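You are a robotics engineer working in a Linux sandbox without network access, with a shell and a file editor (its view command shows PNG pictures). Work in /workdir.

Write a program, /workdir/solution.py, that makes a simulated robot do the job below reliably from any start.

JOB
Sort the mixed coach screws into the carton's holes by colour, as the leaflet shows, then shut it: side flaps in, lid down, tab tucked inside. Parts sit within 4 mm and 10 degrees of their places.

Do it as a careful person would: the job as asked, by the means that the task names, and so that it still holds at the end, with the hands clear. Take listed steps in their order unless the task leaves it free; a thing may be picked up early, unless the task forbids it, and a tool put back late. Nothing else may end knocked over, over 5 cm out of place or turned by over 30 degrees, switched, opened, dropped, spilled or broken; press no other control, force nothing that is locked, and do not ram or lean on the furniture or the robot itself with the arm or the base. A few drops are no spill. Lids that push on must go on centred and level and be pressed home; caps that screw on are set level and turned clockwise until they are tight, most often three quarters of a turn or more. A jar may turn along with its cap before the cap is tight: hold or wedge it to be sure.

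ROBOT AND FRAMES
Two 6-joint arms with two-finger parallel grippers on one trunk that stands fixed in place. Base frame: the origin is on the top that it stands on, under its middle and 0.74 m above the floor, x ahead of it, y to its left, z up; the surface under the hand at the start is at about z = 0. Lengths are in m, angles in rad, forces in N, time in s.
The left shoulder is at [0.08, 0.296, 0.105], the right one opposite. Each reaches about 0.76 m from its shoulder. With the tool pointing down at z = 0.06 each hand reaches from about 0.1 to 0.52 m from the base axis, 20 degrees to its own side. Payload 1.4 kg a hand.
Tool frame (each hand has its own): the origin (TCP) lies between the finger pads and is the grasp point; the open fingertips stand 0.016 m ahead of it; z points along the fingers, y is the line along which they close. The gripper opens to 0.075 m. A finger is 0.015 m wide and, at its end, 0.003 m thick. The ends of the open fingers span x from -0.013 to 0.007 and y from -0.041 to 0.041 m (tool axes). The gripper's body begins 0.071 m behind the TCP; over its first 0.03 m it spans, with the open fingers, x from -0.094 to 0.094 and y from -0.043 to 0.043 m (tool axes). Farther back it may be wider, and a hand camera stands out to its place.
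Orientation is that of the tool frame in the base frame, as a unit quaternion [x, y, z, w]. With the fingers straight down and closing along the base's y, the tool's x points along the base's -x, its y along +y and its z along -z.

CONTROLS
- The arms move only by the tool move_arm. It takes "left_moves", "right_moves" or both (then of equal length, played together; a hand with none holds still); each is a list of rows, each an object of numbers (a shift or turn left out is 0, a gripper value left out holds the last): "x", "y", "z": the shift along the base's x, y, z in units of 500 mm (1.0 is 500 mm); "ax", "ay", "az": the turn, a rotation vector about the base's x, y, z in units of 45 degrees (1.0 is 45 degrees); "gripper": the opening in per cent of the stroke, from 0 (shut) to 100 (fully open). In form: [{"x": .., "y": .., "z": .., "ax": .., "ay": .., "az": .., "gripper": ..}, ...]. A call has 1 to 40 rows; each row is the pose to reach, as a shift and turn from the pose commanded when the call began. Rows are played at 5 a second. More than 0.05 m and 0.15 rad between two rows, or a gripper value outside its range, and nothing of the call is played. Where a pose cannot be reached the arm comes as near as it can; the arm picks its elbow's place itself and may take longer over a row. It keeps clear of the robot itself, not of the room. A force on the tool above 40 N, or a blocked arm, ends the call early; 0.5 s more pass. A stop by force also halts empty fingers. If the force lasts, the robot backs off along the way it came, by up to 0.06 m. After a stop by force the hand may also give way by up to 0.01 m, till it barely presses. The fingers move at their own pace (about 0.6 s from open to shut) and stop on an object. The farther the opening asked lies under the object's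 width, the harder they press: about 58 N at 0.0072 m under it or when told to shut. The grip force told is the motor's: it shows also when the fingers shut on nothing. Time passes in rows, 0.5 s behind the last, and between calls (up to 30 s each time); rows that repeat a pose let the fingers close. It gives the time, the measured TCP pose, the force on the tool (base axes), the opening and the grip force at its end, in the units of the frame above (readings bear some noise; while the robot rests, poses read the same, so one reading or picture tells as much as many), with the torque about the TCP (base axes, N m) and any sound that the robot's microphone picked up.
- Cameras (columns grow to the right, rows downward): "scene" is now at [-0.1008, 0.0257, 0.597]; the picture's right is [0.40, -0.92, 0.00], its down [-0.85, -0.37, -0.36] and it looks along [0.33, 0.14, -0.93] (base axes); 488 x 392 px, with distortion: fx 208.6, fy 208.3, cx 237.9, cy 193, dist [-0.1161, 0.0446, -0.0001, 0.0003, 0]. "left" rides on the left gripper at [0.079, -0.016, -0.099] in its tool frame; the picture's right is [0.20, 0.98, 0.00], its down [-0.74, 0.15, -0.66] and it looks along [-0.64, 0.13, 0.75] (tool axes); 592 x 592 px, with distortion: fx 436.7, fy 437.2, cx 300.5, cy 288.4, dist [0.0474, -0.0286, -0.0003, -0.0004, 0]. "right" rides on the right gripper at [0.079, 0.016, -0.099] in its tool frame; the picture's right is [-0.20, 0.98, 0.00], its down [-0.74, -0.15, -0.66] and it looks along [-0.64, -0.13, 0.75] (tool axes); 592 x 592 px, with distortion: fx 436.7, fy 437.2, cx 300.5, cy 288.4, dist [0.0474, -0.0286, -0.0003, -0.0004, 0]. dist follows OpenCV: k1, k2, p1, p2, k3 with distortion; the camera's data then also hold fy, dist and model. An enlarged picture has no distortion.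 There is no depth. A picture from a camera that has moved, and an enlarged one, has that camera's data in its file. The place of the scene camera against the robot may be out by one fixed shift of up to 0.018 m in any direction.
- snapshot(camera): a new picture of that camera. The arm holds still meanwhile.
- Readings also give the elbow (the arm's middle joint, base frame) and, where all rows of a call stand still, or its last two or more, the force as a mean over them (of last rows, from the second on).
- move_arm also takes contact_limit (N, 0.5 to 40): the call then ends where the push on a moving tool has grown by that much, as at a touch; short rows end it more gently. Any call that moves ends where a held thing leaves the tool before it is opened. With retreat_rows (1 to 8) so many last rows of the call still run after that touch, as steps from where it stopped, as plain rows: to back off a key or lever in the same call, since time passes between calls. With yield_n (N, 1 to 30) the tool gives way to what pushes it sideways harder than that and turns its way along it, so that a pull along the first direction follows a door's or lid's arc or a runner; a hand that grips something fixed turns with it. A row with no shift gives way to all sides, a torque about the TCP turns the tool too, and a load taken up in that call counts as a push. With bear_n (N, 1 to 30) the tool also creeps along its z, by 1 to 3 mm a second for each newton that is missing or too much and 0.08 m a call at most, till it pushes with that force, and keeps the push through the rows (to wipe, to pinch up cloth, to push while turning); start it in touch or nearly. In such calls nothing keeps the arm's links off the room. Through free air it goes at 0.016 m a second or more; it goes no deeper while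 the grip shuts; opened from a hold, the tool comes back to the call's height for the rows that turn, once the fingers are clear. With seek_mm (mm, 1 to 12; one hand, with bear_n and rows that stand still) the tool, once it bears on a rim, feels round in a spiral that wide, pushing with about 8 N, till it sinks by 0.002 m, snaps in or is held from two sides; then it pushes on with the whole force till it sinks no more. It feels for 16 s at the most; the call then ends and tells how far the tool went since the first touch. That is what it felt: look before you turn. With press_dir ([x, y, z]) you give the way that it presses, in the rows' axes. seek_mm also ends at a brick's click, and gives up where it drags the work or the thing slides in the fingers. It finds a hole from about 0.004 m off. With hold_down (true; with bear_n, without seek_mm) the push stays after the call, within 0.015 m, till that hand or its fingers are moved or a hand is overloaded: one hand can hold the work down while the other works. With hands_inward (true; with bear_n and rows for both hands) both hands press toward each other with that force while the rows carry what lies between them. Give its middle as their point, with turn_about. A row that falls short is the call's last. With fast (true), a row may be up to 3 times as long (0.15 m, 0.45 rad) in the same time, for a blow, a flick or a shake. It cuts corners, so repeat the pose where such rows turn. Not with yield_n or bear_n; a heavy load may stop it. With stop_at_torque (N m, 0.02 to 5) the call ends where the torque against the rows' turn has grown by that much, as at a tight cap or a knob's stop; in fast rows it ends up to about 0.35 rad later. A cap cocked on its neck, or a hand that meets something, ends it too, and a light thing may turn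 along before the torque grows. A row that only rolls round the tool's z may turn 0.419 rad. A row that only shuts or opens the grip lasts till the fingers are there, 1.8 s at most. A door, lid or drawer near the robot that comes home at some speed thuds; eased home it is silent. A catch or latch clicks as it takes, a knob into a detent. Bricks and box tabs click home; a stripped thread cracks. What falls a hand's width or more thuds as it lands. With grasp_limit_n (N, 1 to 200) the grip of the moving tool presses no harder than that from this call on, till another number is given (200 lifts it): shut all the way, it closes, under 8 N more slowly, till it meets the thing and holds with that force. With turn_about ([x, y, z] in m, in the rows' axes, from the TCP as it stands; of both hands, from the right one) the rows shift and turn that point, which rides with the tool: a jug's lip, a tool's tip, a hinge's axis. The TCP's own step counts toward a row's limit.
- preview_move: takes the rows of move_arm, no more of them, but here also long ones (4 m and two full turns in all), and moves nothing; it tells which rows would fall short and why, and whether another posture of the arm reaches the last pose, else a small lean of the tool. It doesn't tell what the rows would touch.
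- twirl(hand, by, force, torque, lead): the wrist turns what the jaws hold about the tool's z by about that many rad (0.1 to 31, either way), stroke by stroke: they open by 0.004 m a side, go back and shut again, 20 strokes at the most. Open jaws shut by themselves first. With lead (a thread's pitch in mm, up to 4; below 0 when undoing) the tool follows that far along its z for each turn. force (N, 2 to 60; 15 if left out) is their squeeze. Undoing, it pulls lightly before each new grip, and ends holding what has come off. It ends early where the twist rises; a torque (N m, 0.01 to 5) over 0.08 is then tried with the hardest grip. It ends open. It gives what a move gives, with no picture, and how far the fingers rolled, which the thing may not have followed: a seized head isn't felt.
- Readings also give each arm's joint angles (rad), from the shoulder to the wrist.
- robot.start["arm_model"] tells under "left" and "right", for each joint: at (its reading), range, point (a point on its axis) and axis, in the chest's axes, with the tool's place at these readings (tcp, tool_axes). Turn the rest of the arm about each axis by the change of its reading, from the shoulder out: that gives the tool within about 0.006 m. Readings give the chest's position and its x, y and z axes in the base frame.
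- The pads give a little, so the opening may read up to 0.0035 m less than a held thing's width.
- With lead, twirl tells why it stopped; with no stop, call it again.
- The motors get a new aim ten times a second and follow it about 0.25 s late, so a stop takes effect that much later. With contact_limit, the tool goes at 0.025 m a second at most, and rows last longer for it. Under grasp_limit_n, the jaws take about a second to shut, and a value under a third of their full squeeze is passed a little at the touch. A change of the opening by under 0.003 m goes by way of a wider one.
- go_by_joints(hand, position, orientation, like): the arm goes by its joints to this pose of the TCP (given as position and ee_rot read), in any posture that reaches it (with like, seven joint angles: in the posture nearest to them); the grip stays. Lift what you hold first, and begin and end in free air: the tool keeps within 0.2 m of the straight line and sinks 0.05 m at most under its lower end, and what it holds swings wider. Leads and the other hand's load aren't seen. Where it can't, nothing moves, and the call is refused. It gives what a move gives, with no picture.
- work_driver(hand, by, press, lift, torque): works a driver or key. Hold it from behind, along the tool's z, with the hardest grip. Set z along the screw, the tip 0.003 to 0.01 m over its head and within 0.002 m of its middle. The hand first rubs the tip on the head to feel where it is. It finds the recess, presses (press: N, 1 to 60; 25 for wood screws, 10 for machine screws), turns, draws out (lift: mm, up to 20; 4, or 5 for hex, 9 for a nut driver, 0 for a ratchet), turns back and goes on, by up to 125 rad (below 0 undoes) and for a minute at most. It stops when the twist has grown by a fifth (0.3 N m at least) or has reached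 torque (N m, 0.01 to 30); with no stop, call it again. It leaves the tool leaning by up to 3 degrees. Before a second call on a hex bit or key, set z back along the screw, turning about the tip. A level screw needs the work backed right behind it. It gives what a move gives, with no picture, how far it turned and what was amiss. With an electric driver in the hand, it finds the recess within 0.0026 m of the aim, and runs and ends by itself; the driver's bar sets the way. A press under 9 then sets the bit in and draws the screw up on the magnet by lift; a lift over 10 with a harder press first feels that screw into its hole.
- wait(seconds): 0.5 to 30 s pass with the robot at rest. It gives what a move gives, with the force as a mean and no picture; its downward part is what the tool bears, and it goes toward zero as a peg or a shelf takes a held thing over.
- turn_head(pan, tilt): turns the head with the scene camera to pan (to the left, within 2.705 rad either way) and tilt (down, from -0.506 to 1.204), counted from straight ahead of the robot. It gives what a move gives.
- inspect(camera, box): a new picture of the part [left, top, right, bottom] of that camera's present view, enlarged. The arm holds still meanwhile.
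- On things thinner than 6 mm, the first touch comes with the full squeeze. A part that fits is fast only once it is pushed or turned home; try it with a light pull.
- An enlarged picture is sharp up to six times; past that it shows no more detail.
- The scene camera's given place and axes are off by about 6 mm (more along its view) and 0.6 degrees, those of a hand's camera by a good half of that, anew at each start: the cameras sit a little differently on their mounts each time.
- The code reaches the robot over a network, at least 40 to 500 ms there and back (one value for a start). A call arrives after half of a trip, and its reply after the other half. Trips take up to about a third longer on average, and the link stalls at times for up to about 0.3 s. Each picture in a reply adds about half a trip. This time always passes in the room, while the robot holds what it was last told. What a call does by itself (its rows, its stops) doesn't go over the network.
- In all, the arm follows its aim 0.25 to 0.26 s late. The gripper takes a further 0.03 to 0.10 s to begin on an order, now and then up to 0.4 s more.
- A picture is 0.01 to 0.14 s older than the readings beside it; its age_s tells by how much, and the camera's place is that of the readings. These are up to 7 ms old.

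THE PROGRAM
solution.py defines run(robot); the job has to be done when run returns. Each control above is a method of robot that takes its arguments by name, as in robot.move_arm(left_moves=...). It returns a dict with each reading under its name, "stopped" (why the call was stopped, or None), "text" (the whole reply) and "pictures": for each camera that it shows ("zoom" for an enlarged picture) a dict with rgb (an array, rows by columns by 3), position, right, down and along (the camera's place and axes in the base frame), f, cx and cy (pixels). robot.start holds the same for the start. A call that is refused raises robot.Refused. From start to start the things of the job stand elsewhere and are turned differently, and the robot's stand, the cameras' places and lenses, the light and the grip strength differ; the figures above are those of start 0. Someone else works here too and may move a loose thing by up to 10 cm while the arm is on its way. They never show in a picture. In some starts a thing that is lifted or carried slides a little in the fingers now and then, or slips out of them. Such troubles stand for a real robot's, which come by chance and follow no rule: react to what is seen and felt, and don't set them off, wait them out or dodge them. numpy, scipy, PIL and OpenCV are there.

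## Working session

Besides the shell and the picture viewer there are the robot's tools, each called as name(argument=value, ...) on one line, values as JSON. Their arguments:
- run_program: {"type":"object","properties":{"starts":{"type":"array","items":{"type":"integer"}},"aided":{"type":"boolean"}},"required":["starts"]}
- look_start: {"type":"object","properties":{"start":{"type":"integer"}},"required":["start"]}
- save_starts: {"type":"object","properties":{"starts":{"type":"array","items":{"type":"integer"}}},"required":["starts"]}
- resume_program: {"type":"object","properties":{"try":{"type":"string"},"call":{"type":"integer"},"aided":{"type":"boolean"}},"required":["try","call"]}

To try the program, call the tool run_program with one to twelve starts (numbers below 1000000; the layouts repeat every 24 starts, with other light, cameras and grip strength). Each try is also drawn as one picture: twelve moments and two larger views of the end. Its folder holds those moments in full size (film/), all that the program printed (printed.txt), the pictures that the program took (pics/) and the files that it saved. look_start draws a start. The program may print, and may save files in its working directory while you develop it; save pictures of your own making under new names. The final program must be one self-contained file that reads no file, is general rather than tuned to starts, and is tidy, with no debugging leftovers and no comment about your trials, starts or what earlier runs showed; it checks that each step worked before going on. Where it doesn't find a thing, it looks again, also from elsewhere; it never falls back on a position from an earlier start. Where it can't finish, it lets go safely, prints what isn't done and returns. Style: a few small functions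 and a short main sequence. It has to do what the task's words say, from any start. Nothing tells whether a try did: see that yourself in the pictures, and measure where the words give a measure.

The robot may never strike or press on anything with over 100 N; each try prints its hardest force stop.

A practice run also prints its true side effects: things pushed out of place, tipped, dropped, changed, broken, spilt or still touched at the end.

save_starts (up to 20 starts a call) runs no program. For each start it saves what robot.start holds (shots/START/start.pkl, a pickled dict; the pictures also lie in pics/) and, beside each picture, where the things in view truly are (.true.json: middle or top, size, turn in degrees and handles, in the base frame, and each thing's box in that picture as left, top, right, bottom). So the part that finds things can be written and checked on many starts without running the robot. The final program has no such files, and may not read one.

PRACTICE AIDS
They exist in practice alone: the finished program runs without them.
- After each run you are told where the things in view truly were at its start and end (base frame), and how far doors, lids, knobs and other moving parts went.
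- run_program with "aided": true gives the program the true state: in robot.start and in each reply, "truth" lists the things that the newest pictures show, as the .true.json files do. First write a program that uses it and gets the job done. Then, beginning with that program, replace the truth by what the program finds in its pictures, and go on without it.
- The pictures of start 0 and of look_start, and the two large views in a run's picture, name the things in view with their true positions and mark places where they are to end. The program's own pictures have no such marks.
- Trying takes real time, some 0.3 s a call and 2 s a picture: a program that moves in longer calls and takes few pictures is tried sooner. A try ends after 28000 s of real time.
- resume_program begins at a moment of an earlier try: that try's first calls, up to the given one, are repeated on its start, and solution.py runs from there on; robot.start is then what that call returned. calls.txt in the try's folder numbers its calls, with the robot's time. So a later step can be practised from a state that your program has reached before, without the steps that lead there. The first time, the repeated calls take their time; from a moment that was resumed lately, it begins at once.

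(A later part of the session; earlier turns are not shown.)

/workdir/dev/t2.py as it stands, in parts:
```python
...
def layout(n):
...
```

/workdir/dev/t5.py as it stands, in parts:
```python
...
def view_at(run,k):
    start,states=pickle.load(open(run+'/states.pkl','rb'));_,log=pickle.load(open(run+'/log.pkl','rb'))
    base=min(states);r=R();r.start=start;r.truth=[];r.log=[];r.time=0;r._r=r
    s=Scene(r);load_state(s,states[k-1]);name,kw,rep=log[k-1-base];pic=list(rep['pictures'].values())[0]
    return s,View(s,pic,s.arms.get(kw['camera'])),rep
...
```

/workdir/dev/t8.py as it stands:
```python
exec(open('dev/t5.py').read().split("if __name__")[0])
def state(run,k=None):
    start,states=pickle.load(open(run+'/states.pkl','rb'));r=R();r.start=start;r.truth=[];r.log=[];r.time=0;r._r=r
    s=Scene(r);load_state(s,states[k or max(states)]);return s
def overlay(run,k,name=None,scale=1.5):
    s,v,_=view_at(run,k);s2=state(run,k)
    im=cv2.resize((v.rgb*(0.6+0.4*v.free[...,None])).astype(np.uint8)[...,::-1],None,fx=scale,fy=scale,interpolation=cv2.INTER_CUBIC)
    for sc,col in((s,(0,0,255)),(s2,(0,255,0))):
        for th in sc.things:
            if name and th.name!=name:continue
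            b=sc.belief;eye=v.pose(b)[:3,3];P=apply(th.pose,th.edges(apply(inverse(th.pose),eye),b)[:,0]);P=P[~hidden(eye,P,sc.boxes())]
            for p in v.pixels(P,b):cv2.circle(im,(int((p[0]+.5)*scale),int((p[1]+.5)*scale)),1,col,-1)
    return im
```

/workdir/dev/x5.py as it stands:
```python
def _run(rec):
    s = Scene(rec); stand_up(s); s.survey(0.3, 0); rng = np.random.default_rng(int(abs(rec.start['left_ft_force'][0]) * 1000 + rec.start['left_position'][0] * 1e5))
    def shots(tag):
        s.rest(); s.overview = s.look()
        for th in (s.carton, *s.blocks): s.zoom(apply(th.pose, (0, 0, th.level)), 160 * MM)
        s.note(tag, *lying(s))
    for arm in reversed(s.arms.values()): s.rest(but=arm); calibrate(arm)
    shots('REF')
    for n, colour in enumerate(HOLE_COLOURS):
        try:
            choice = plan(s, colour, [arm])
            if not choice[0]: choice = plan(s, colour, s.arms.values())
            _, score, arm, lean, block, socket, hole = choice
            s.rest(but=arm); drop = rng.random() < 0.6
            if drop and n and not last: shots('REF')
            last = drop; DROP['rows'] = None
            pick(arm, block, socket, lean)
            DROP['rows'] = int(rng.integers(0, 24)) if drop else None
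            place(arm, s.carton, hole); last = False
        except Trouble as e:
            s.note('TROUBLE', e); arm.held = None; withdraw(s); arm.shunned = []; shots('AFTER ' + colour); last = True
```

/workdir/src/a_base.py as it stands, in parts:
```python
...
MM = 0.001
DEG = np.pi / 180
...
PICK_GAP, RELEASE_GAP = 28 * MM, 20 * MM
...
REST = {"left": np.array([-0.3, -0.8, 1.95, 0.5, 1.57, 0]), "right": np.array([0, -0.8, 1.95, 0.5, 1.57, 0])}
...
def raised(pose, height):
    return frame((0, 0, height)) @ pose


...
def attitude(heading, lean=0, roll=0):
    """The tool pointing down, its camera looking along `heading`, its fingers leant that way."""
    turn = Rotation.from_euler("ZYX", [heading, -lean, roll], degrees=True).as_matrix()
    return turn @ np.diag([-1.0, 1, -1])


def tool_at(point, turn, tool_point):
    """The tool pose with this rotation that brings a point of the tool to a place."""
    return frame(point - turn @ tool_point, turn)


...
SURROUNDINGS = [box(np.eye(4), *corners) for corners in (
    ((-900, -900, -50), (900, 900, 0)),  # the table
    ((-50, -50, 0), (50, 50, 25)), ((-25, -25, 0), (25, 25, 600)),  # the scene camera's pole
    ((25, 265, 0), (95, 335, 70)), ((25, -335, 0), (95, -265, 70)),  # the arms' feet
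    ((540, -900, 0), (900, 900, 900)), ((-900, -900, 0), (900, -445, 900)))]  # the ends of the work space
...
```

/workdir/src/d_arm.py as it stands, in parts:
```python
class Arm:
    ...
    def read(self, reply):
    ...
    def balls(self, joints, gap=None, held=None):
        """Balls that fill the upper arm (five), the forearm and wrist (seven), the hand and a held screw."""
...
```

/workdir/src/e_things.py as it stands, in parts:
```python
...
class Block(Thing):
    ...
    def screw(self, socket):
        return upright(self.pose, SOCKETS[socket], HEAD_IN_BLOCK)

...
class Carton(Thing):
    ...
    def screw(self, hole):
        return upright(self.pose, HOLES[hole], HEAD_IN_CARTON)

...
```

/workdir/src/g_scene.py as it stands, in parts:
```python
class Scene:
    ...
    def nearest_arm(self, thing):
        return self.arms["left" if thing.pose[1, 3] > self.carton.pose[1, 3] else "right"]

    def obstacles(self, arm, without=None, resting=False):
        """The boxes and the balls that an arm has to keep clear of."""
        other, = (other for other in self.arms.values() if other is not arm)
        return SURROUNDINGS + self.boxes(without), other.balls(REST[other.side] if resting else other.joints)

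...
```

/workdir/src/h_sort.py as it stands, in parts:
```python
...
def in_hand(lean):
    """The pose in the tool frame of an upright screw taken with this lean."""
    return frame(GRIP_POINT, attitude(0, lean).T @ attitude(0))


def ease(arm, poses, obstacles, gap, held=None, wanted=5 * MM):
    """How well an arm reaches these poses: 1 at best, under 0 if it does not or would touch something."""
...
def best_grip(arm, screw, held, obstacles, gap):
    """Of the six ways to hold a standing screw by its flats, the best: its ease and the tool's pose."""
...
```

run_program(starts=[57,58,59,60,61,62], aided=true)

```text
start 57: the program ran to its end; ended at 333 s after 202 calls; force stops 1, the hardest at 40 N; side effects: none; picture: runs/040_start57/film.png
truly, at the start (base frame, m): coach screw carton middle [0.16, 0.153, 0.028], turned -110.0 degrees; yellow coach screw middle [0.215, 0.398, 0.029], turned -112.0 degrees; yellow coach screw middle [0.242, 0.332, 0.029], turned -112.0 degrees; yellow coach screw middle [0.169, -0.171, 0.029], turned -57.0 degrees; yellow coach screw middle [0.183, -0.102, 0.029], turned -57.0 degrees; black coach screw middle [0.195, 0.352, 0.029], turned -112.0 degrees; black coach screw middle [0.211, -0.144, 0.029], turned -57.0 degrees; zinc coach screw middle [0.261, 0.379, 0.029], turned -112.0 degrees; zinc coach screw middle [0.141, -0.129, 0.029], turned -57.0 degrees; left coach screw carton flap middle [0.19, 0.234, 0.069], turned to 132.0 degrees (shut 0.0, open 200.0); screw block middle [0.228, 0.365, 0.014], turned -112.0 degrees; leaflet middle [0.434, 0.436, 0.133], turned -91.0 degrees; coach screw carton tab middle [0.251, 0.12, 0.132], turned to 36.0 degrees (shut 5.0, open 100.0);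 coach screw carton lid middle [0.228, 0.128, 0.092], turned to 128.0 degrees (shut 0.0, open 200.0); right coach screw carton flap middle [0.13, 0.071, 0.068], turned to 138.0 degrees (shut 0.0, open 200.0); screw block middle [0.176, -0.136, 0.014], turned -57.0 degrees
truly, at the end (base frame, m): coach screw carton middle [0.161, 0.154, 0.028], turned -110.0 degrees; yellow coach screw middle [0.196, 0.196, 0.027], turned 175.0 degrees; yellow coach screw middle [0.184, 0.173, 0.033], turned -84.0 degrees; yellow coach screw middle [0.448, -0.288, 0.005], turned -100.0 degrees; yellow coach screw middle [0.186, 0.163, 0.027], turned 24.0 degrees; black coach screw middle [0.173, 0.131, 0.027], turned -110.0 degrees; black coach screw middle [0.169, 0.101, 0.033], turned 5.0 degrees; zinc coach screw middle [0.162, 0.1, 0.027], turned -170.0 degrees; zinc coach screw middle [0.124, 0.113, 0.027], turned 11.0 degrees; leaflet middle [0.434, 0.436, 0.133], turned -91.0 degrees; left coach screw carton flap middle [0.19, 0.235, 0.069], turned to 132.1 degrees (shut 0.0, open 200.0); coach screw carton tab middle [0.253, 0.12, 0.131], turned to 36.0 degrees (shut 5.0, open 100.0); screw block middle [0.228, 0.365, 0.014], turned -112.0 degrees; coach screw carton lid middle [0.229, 0.129, 0.091], turned to 129.4 degrees (shut 0.0, open 200.0); screw block middle [0.175, -0.137, 0.014], turned -57.0 degrees
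truly, parts that move: left coach screw carton flap turns from 0 (shut) to 200 (open) degrees: 132 at the start, 132 to 132.1 on the way, 132.1 at the end; coach screw carton tab turns from 5 (shut) to 100 (open) degrees: 36 at the start, 36 to 36 on the way, 36 at the end; coach screw carton lid turns from 0 (shut) to 200 (open) degrees: 128 at the start, 128 to 129.4 on the way, 129.4 at the end; right coach screw carton flap turns from 0 (shut) to 200 (open) degrees: 138 at the start, 138 to 138.1 on the way, 138.1 at the end

start 58: the program ran to its end; ended at 300 s after 186 calls; force stops 0; side effects: none; picture: runs/040_start58/film.png
truly, at the start (base frame, m): coach screw carton middle [0.187, 0.148, 0.028], turned -87.0 degrees; yellow coach screw middle [0.215, 0.359, 0.029], turned -81.0 degrees; yellow coach screw middle [0.266, -0.111, 0.029], turned -100.0 degrees; yellow coach screw middle [0.323, -0.07, 0.029], turned -100.0 degrees; black coach screw middle [0.315, -0.12, 0.029], turned -100.0 degrees; zinc coach screw middle [0.274, -0.062, 0.029], turned -100.0 degrees; coach screw carton tab middle [0.284, 0.154, 0.132], turned to 36.0 degrees (shut 5.0, open 100.0); left coach screw carton flap middle [0.183, 0.234, 0.069], turned to 132.0 degrees (shut 0.0, open 200.0); coach screw carton lid middle [0.259, 0.152, 0.092], turned to 128.0 degrees (shut 0.0, open 200.0); leaflet middle [0.43, 0.428, 0.133], turned -91.0 degrees; screw block middle [0.186, 0.379, 0.014], turned -81.0 degrees; screw block middle [0.295, -0.091, 0.014], turned -100.0 degrees; right coach screw carton flap middle [0.192, 0.061, 0.068], turned to 138.0 degrees (shut 0.0, open 200.0)
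truly, at the end (base frame, m): coach screw carton middle [0.189, 0.149, 0.028], turned -86.0 degrees; yellow coach screw middle [0.189, 0.136, 0.032], turned 104.0 degrees; yellow coach screw middle [0.206, 0.201, 0.027], turned -147.0 degrees; yellow coach screw middle [0.208, 0.172, 0.041], turned 12.0 degrees; yellow coach screw middle [0.207, 0.171, 0.033], turned -87.0 degrees; black coach screw middle [0.21, 0.134, 0.027], turned 93.0 degrees; black coach screw middle [0.173, 0.11, 0.033], turned -106.0 degrees; zinc coach screw middle [0.172, 0.097, 0.027], turned -87.0 degrees; zinc coach screw middle [0.212, 0.1, 0.027], turned -27.0 degrees; right coach screw carton flap middle [0.194, 0.062, 0.068], turned to 138.0 degrees (shut 0.0, open 200.0); coach screw carton lid middle [0.261, 0.154, 0.091], turned to 128.5 degrees (shut 0.0, open 200.0); coach screw carton tab middle [0.285, 0.155, 0.132], turned to 36.0 degrees (shut 5.0, open 100.0); left coach screw carton flap middle [0.183, 0.235, 0.069], turned to 132.0 degrees (shut 0.0, open 200.0); screw block middle [0.294, -0.091, 0.014], turned -100.0 degrees; screw block middle [0.186, 0.379, 0.014], turned -81.0 degrees; leaflet middle [0.43, 0.428, 0.133], turned -91.0 degrees
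truly, parts that move: coach screw carton tab turns from 5 (shut) to 100 (open) degrees: 36 at the start, 36 to 36 on the way, 36 at the end; left coach screw carton flap turns from 0 (shut) to 200 (open) degrees: 132 at the start, 132 to 132 on the way, 132 at the end; coach screw carton lid turns from 0 (shut) to 200 (open) degrees: 128 at the start, 128 to 128.5 on the way, 128.5 at the end; right coach screw carton flap turns from 0 (shut) to 200 (open) degrees: 138 at the start, 138 to 138 on the way, 138 at the end

start 59: the program ran to its end; ended at 316 s after 206 calls; force stops 0; side effects: none; picture: runs/040_start59/film.png
truly, at the start (base frame, m): coach screw carton middle [0.148, 0.041, 0.028], turned -91.0 degrees; yellow coach screw middle [0.21, 0.322, 0.029], turned -94.0 degrees; yellow coach screw middle [0.256, 0.268, 0.029], turned -94.0 degrees; yellow coach screw middle [0.187, -0.233, 0.029], turned -78.0 degrees; yellow coach screw middle [0.225, -0.173, 0.029], turned -78.0 degrees; black coach screw middle [0.206, 0.272, 0.029], turned -94.0 degrees; black coach screw middle [0.236, -0.222, 0.029], turned -78.0 degrees; zinc coach screw middle [0.26, 0.318, 0.029], turned -94.0 degrees; zinc coach screw middle [0.177, -0.184, 0.029], turned -78.0 degrees; screw block middle [0.233, 0.295, 0.014], turned -94.0 degrees; leaflet middle [0.445, 0.265, 0.133], turned -90.0 degrees; screw block middle [0.206, -0.203, 0.014], turned -78.0 degrees; left coach screw carton flap middle [0.149, 0.127, 0.069], turned to 132.0 degrees (shut 0.0, open 200.0); coach screw carton tab middle [0.244, 0.04, 0.132], turned to 36.0 degrees (shut 5.0, open 100.0); coach screw carton lid middle [0.22, 0.041, 0.092], turned to 128.0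 degrees (shut 0.0, open 200.0); right coach screw carton flap middle [0.147, -0.046, 0.068], turned to 138.0 degrees (shut 0.0, open 200.0)
truly, at the end (base frame, m): coach screw carton middle [0.148, 0.041, 0.028], turned -91.0 degrees; yellow coach screw middle [0.169, 0.093, 0.027], turned 151.0 degrees; yellow coach screw middle [0.129, 0.093, 0.027], turned -151.0 degrees; yellow coach screw middle [0.128, 0.059, 0.027], turned -31.0 degrees; yellow coach screw middle [0.197, -0.079, 0.005], turned 87.0 degrees; black coach screw middle [0.168, 0.024, 0.027], turned -91.0 degrees; black coach screw middle [0.128, 0.025, 0.027], turned -30.0 degrees; zinc coach screw middle [0.149, 0.021, 0.033], turned -168.0 degrees; zinc coach screw middle [0.127, -0.009, 0.027], turned -25.0 degrees; leaflet middle [0.445, 0.265, 0.133], turned -90.0 degrees; screw block middle [0.232, 0.295, 0.014], turned -94.0 degrees; screw block middle [0.205, -0.203, 0.014], turned -78.0 degrees; coach screw carton tab middle [0.245, 0.04, 0.132], turned to 36.0 degrees (shut 5.0, open 100.0); left coach screw carton flap middle [0.149, 0.128, 0.069], turned to 132.0 degrees (shut 0.0, open 200.0); right coach screw carton flap middle [0.148, -0.046, 0.068], turned to 138.0 degrees (shut 0.0, open 200.0)
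truly, parts that move: left coach screw carton flap turns from 0 (shut) to 200 (open) degrees: 132 at the start, 132 to 132 on the way, 132 at the end; coach screw carton tab turns from 5 (shut) to 100 (open) degrees: 36 at the start, 36 to 36 on the way, 36 at the end; coach screw carton lid turns from 0 (shut) to 200 (open) degrees: 128 at the start, 128 to 128.2 on the way, 128.2 at the end; right coach screw carton flap turns from 0 (shut) to 200 (open) degrees: 138 at the start, 138 to 138 on the way, 138 at the end

start 60: the program ran to its end; ended at 331 s after 189 calls; force stops 0; side effects: none; picture: runs/040_start60/film.png
truly, at the start (base frame, m): coach screw carton middle [0.137, 0.065, 0.028], turned -98.0 degrees; yellow coach screw middle [0.205, 0.379, 0.029], turned -107.0 degrees; yellow coach screw middle [0.237, 0.316, 0.029], turned -107.0 degrees; yellow coach screw middle [0.216, -0.262, 0.029], turned -58.0 degrees; yellow coach screw middle [0.231, -0.193, 0.029], turned -58.0 degrees; black coach screw middle [0.19, 0.331, 0.029], turned -107.0 degrees; black coach screw middle [0.258, -0.235, 0.029], turned -58.0 degrees; zinc coach screw middle [0.252, 0.364, 0.029], turned -107.0 degrees; zinc coach screw middle [0.189, -0.22, 0.029], turned -58.0 degrees; leaflet middle [0.437, 0.269, 0.133], turned -86.0 degrees; screw block middle [0.221, 0.347, 0.014], turned -107.0 degrees; screw block middle [0.223, -0.228, 0.014], turned -58.0 degrees; left coach screw carton flap middle [0.148, 0.151, 0.069], turned to 132.0 degrees (shut 0.0, open 200.0); coach screw carton tab middle [0.232, 0.053, 0.132], turned to 36.0 degrees (shut 5.0, open 100.0); coach screw carton lid middle [0.208, 0.056, 0.092], turned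 to 128.0 degrees (shut 0.0, open 200.0); right coach screw carton flap middle [0.125, -0.021, 0.068], turned to 138.0 degrees (shut 0.0, open 200.0)
truly, at the end (base frame, m): coach screw carton middle [0.137, 0.065, 0.028], turned -98.0 degrees; yellow coach screw middle [0.163, 0.114, 0.027], turned -98.0 degrees; yellow coach screw middle [0.241, 0.186, 0.005], turned 30.0 degrees; yellow coach screw middle [0.249, -0.22, 0.033], turned -133.0 degrees; yellow coach screw middle [0.164, 0.099, 0.033], turned -38.0 degrees; black coach screw middle [0.149, 0.064, 0.044], turned 153.0 degrees; zinc coach screw middle [0.264, 0.255, 0.005], turned 24.0 degrees; zinc coach screw middle [0.171, -0.049, 0.005], turned -147.0 degrees; leaflet middle [0.437, 0.269, 0.133], turned -86.0 degrees; screw block middle [0.221, 0.347, 0.014], turned -107.0 degrees; screw block middle [0.223, -0.228, 0.014], turned -58.0 degrees; coach screw carton tab middle [0.233, 0.052, 0.132], turned to 36.0 degrees (shut 5.0, open 100.0); left coach screw carton flap middle [0.148, 0.151, 0.069], turned to 132.0 degrees (shut 0.0, open 200.0); coach screw carton lid middle [0.208, 0.056, 0.091], turned to 128.3 degrees (shut 0.0, open 200.0)
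truly, parts that move: left coach screw carton flap turns from 0 (shut) to 200 (open) degrees: 132 at the start, 132 to 132 on the way, 132 at the end; coach screw carton tab turns from 5 (shut) to 100 (open) degrees: 36 at the start, 36 to 36 on the way, 36 at the end; coach screw carton lid turns from 0 (shut) to 200 (open) degrees: 128 at the start, 128 to 128.3 on the way, 128.3 at the end; right coach screw carton flap turns from 0 (shut) to 200 (open) degrees: 138 at the start, 138 to 138.1 on the way, 138.1 at the end

start 61: the program ran to its end; ended at 360 s after 188 calls; force stops 0; side effects: none; picture: runs/040_start61/film.png
truly, at the start (base frame, m): coach screw carton middle [0.167, 0.109, 0.028], turned -95.0 degrees; yellow coach screw middle [0.292, 0.389, 0.029], turned -85.0 degrees; yellow coach screw middle [0.116, -0.137, 0.029], turned -112.0 degrees; yellow coach screw middle [0.181, -0.109, 0.029], turned -112.0 degrees; black coach screw middle [0.242, 0.384, 0.029], turned -85.0 degrees; black coach screw middle [0.162, -0.156, 0.029], turned -112.0 degrees; zinc coach screw middle [0.288, 0.438, 0.029], turned -85.0 degrees; zinc coach screw middle [0.135, -0.091, 0.029], turned -112.0 degrees; screw block middle [0.265, 0.411, 0.014], turned -85.0 degrees; left coach screw carton flap middle [0.174, 0.195, 0.069], turned to 132.0 degrees (shut 0.0, open 200.0); leaflet middle [0.45, 0.407, 0.133], turned -90.0 degrees; coach screw carton tab middle [0.263, 0.101, 0.132], turned to 36.0 degrees (shut 5.0, open 100.0); coach screw carton lid middle [0.239, 0.103, 0.092], turned to 128.0 degrees (shut 0.0, open 200.0); right coach screw carton flap middle [0.161, 0.022, 0.068], turned to 138.0 degrees (shut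 0.0, open 200.0); screw block middle [0.149, -0.123, 0.014], turned -112.0 degrees
truly, at the end (base frame, m): coach screw carton middle [0.168, 0.107, 0.028], turned -94.0 degrees; yellow coach screw middle [0.152, 0.16, 0.027], turned 146.0 degrees; yellow coach screw middle [0.191, 0.157, 0.027], turned -97.0 degrees; yellow coach screw middle [0.189, 0.134, 0.033], turned -65.0 degrees; yellow coach screw middle [0.194, 0.124, 0.04], turned -21.0 degrees; black coach screw middle [0.23, 0.311, 0.005], turned 19.0 degrees; black coach screw middle [0.155, 0.121, 0.033], turned 165.0 degrees; zinc coach screw middle [0.203, 0.267, 0.005], turned -151.0 degrees; zinc coach screw middle [0.184, 0.055, 0.027], turned 145.0 degrees; right coach screw carton flap middle [0.161, 0.02, 0.068], turned to 138.1 degrees (shut 0.0, open 200.0); coach screw carton lid middle [0.24, 0.102, 0.091], turned to 128.9 degrees (shut 0.0, open 200.0); coach screw carton tab middle [0.265, 0.1, 0.132], turned to 36.0 degrees (shut 5.0, open 100.0); left coach screw carton flap middle [0.174, 0.193, 0.069], turned to 132.0 degrees (shut 0.0, open 200.0); screw block middle [0.149, -0.123, 0.014], turned -112.0 degrees; leaflet middle [0.45, 0.407, 0.133], turned -90.0 degrees; screw block middle [0.264, 0.411, 0.014], turned -85.0 degrees
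truly, parts that move: left coach screw carton flap turns from 0 (shut) to 200 (open) degrees: 132 at the start, 132 to 132 on the way, 132 at the end; coach screw carton tab turns from 5 (shut) to 100 (open) degrees: 36 at the start, 36 to 36 on the way, 36 at the end; coach screw carton lid turns from 0 (shut) to 200 (open) degrees: 128 at the start, 128 to 128.9 on the way, 128.9 at the end; right coach screw carton flap turns from 0 (shut) to 200 (open) degrees: 138 at the start, 138 to 138.1 on the way, 138.1 at the end

start 62: the program ran to its end; ended at 297 s after 198 calls; force stops 0; side effects: none; picture: runs/040_start62/film.png
truly, at the start (base frame, m): coach screw carton middle [0.124, 0.098, 0.028], turned -73.0 degrees; yellow coach screw middle [0.231, 0.326, 0.029], turned -114.0 degrees; yellow coach screw middle [0.256, 0.26, 0.029], turned -114.0 degrees; yellow coach screw middle [0.121, -0.112, 0.029], turned -94.0 degrees; yellow coach screw middle [0.175, -0.065, 0.029], turned -94.0 degrees; black coach screw middle [0.21, 0.28, 0.029], turned -114.0 degrees; black coach screw middle [0.171, -0.115, 0.029], turned -94.0 degrees; zinc coach screw middle [0.276, 0.305, 0.029], turned -114.0 degrees; zinc coach screw middle [0.125, -0.062, 0.029], turned -94.0 degrees; screw block middle [0.243, 0.293, 0.014], turned -114.0 degrees; leaflet middle [0.451, 0.341, 0.133], turned -90.0 degrees; coach screw carton tab middle [0.216, 0.126, 0.132], turned to 36.0 degrees (shut 5.0, open 100.0); coach screw carton lid middle [0.192, 0.119, 0.092], turned to 128.0 degrees (shut 0.0, open 200.0); left coach screw carton flap middle [0.098, 0.18, 0.069], turned to 132.0 degrees (shut 0.0, open 200.0); right coach screw carton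 flap middle [0.149, 0.014, 0.068], turned to 138.0 degrees (shut 0.0, open 200.0); screw block middle [0.148, -0.089, 0.014], turned -94.0 degrees
truly, at the end (base frame, m): coach screw carton middle [0.126, 0.099, 0.028], turned -72.0 degrees; yellow coach screw middle [0.119, 0.164, 0.033], turned 92.0 degrees; yellow coach screw middle [0.13, 0.153, 0.027], turned 171.0 degrees; yellow coach screw middle [0.14, 0.121, 0.027], turned -13.0 degrees; black coach screw middle [0.15, 0.089, 0.027], turned 167.0 degrees; black coach screw middle [0.17, -0.115, 0.029], turned -94.0 degrees; zinc coach screw middle [0.16, 0.055, 0.027], turned -133.0 degrees; zinc coach screw middle [0.126, 0.061, 0.033], turned 174.0 degrees; leaflet middle [0.451, 0.341, 0.133], turned -90.0 degrees; coach screw carton tab middle [0.218, 0.128, 0.132], turned to 36.0 degrees (shut 5.0, open 100.0); screw block middle [0.243, 0.293, 0.014], turned -114.0 degrees; coach screw carton lid middle [0.194, 0.12, 0.091], turned to 128.3 degrees (shut 0.0, open 200.0); left coach screw carton flap middle [0.1, 0.181, 0.069], turned to 132.0 degrees (shut 0.0, open 200.0)
truly, parts that move: coach screw carton tab turns from 5 (shut) to 100 (open) degrees: 36 at the start, 36 to 36 on the way, 36 at the end; coach screw carton lid turns from 0 (shut) to 200 (open) degrees: 128 at the start, 128 to 128.4 on the way, 128.3 at the end; left coach screw carton flap turns from 0 (shut) to 200 (open) degrees: 132 at the start, 132 to 132 on the way, 132 at the end; right coach screw carton flap turns from 0 (shut) to 200 (open) degrees: 138 at the start, 138 to 155.6 on the way, 155.6 at the end
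```

```bash
cd /workdir && grep -h "DROP\|AFTER" runs/040_start{60,62}/notes.txt | cut -c1-200; python3 - <<'E'
exec(open('dev/t8.py').read())
import re
ims=[]
for run in ('runs/040_start60','runs/040_start62','runs/040_start61'):
    ks=[int(k) for k in re.findall(r'#(\d+) t\d+ AFTER',open(run+'/notes.txt').read())]
    for k in (ks[1],ks[-1]):
        s,v,_=view_at(run,k-2);ims.append(v.rgb.astype(np.uint8)[...,::-1])
cv2.imwrite('dev/v.png',np.vstack([np.hstack(ims[0::2]),np.hstack(ims[1::2])]))
E
```

```text
#67 t120 DROP at [206.95 196.66 134.27]
#73 t129 AFTER yellow y[-134   86    5] tilt 86
#83 t152 DROP at [150.39  78.09 117.54]
#89 t160 AFTER yellow y[-134   86    5] tilt 86 y[-36  22  33] tilt 86
#98 t178 DROP at [ 210.26 -218.57  118.5 ]
#104 t184 AFTER yellow y[-134   86    5] tilt 86 y[267 151  33] tilt 86 y[-36  22  33] tilt 86
#119 t214 DROP at [145.87  43.55  83.69]
#126 t223 AFTER black y[-134   86    5] tilt 86 y[267 151  33] tilt 86 y[-36  22  33] tilt 86
#165 t291 DROP at [232.87 268.54 149.37]
#171 t297 AFTER zinc y[-134   86    5] tilt 86 y[267 151  33] tilt 86 y[-37  22  33] tilt 86 b[-1 12 44] tilt 49 z[-206   99    5] tilt 86
#183 t322 DROP at [168.35 -48.6  160.73]
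#189 t330 AFTER zinc y[-134   86    5] tilt 86 y[267 151  33] tilt 86 y[-37  22  33] tilt 86 b[-1 12 44] tilt 49 z[-206   99    5] tilt 86 z[108  50   5] tilt 86
#44 t74 DROP at [119.   153.67  81.93]
#51 t82 AFTER yellow
#64 t105 DROP at [118.81 153.58  83.72]
#71 t113 AFTER yellow y[-65  14  33] tilt 86
#111 t168 DROP at [149.15  -1.64 151.42]
#117 t176 AFTER yellow y[-65  14  33] tilt 86 y[98 -3  5] tilt 86
#128 t193 DROP at [161.43 -94.8  132.63]
#134 t199 AFTER black y[-65  14  33] tilt 86 y[98 -3  5] tilt 86
#192 t289 DROP at [132.61   9.96 148.48]
#198 t297 AFTER zinc y[-64  13  33] tilt 86 y[99 -6  5] tilt 86 z[ 36 -12  33] tilt 86
```

View /workdir/dev/v.png

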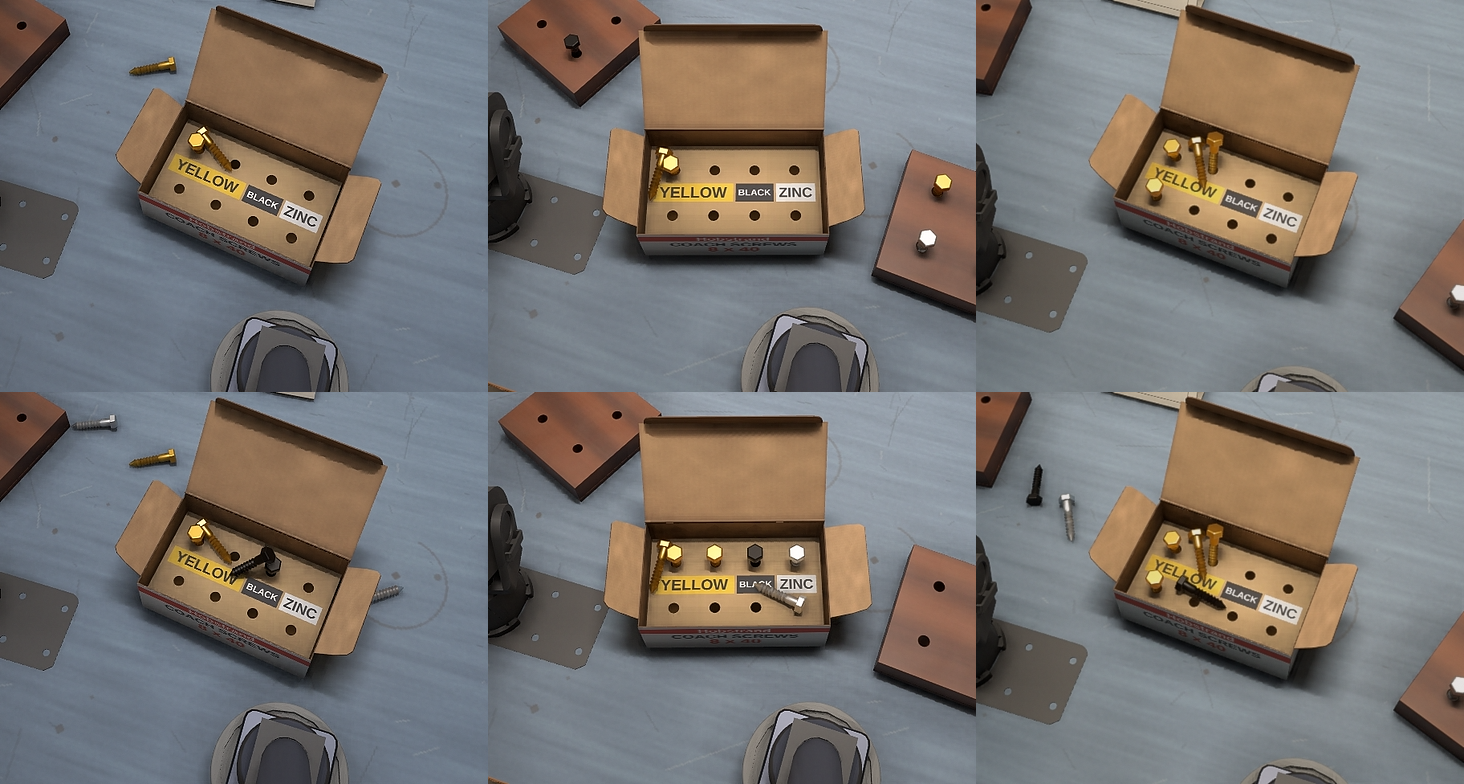

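```bash
cd /workdir
cat > dev/t14.py <<'E'
import sys; sys.argv,args=sys.argv[:1],sys.argv[1:]
exec(open('dev/t2.py').read().split("if __name__")[0])
for n in map(int,args):
    s=layout(n);out=[]
    for b in s.blocks:
        k=[k for k,c in b.screws.items() if c=='yellow'][0];b.screws.pop(k)
    for arm in s.arms.values():
        ob=s.obstacles(arm,resting=True);o=''
        for lean in (-65,-55,-48,-42,48,55,62):
            held=in_hand(lean);held[:3,3]=np.array([-.5,0,10.5])*MM
            sc=[max(best_grip(arm,b.screw(k),held,ob,RELEASE_GAP)[0] for k in range(4) if k not in b.screws) for b in sorted(s.blocks,key=lambda b:s.nearest_arm(b) is not arm)]
            sc.append(max(best_grip(arm,s.carton.screw(h),held,ob,RELEASE_GAP)[0] for h in range(4)))
            o+=' %d:%s'%(lean,''.join('#' if x>.5 else '+' if x>0 else '.' for x in sc))
        out.append(arm.side[0]+o)
    print(n,' | '.join(out),flush=True)
# table picks: which headings work for which lean
arm=s.arms['right'];ob=(SURROUNDINGS,s.arms['left'].balls(REST['left']))
for p in ((.2,-.1),(.3,-.05),(.32,-.25),(.2,.1)):
    away=np.arctan2(p[1]+.296,p[0]-.08)/DEG
    for lean in (-42,-35,-28,-15,0,15,28,35,42):
        print(p,lean,''.join('#' if ease(arm,[raised(tool_at(np.array([*p,.007]),attitude(away+h,lean),np.array([-.5,0,10.5])*MM),z) for z in (.03,0)],ob,PICK_GAP,wanted=MM)>0 else '.' for h in range(-180,180,15)),end='   ' if lean not in(-28,15,42) else '\n')
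E
python3 dev/t14.py 0 1 2 3 5 6 9 12 14 17
```

```text
0 l -65:... -55:... -48:... -42:... 48:### 55:### 62:.+. | r -65:... -55:... -48:... -42:+.. 48:#.# 55:#.# 62:#.#
1 l -65:... -55:+.. -48:+.. -42:+.. 48:.## 55:.## 62:.#. | r -65:... -55:... -48:... -42:... 48:### 55:### 62:###
2 l -65:... -55:##. -48:##. -42:##. 48:### 55:+## 62:.## | r -65:... -55:#.. -48:#.. -42:#.. 48:#.# 55:#.# 62:#.#
3 l -65:... -55:#.. -48:#.. -42:#+. 48:### 55:.## 62:..# | r -65:... -55:... -48:... -42:... 48:#.# 55:#.# 62:#.#
5 l -65:... -55:... -48:... -42:++. 48:.## 55:.## 62:.+# | r -65:... -55:... -48:... -42:... 48:### 55:### 62:###
6 l -65:... -55:#.. -48:#.. -42:#.. 48:#+# 55:#+. 62:... | r -65:... -55:... -48:+.. -42:#.. 48:#.# 55:#.# 62:#.#
9 l -65:... -55:.#. -48:.#. -42:.#. 48:.## 55:.## 62:### | r -65:... -55:... -48:... -42:... 48:#.# 55:#.# 62:#+#
12 l -65:... -55:+.. -48:+.. -42:+.. 48:### 55:### 62:##. | r -65:... -55:... -48:... -42:#.. 48:#.# 55:#.+ 62:++.
14 l -65:... -55:... -48:+.. -42:+.. 48:### 55:+.# 62:#+. | r -65:... -55:... -48:... -42:... 48:#.# 55:### 62:###
17 l -65:... -55:.#. -48:.#. -42:.#. 48:.## 55:.## 62:.+# | r -65:... -55:... -48:+.. -42:+.. 48:#.# 55:#.# 62:#..
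(0.2, -0.1) -42 ........................   (0.2, -0.1) -35 ........................   (0.2, -0.1) -28 ........................
(0.2, -0.1) -15 ...##################...   (0.2, -0.1) 0 ....#################...   (0.2, -0.1) 15 .....###############....
(0.2, -0.1) 28 ........................   (0.2, -0.1) 35 ........................   (0.2, -0.1) 42 ........................
(0.3, -0.05) -42 ........................   (0.3, -0.05) -35 ........................   (0.3, -0.05) -28 ........................
(0.3, -0.05) -15 ....#################...   (0.3, -0.05) 0 ....#################...   (0.3, -0.05) 15 .....###############....
(0.3, -0.05) 28 ........................   (0.3, -0.05) 35 ........................   (0.3, -0.05) 42 ........................
(0.32, -0.25) -42 ........................   (0.32, -0.25) -35 ........................   (0.32, -0.25) -28 ........................
(0.32, -0.25) -15 ....#################...   (0.32, -0.25) 0 ....#################...   (0.32, -0.25) 15 .....###############....
(0.32, -0.25) 28 ........................   (0.32, -0.25) 35 ........................   (0.32, -0.25) 42 ........................
(0.2, 0.1) -42 ........................   (0.2, 0.1) -35 ........................   (0.2, 0.1) -28 ........................
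(0.2, 0.1) -15 ....####.........####...   (0.2, 0.1) 0 ....#################...   (0.2, 0.1) 15 .....###############....
(0.2, 0.1) 28 ........................   (0.2, 0.1) 35 ........................   (0.2, 0.1) 42 ........................
```

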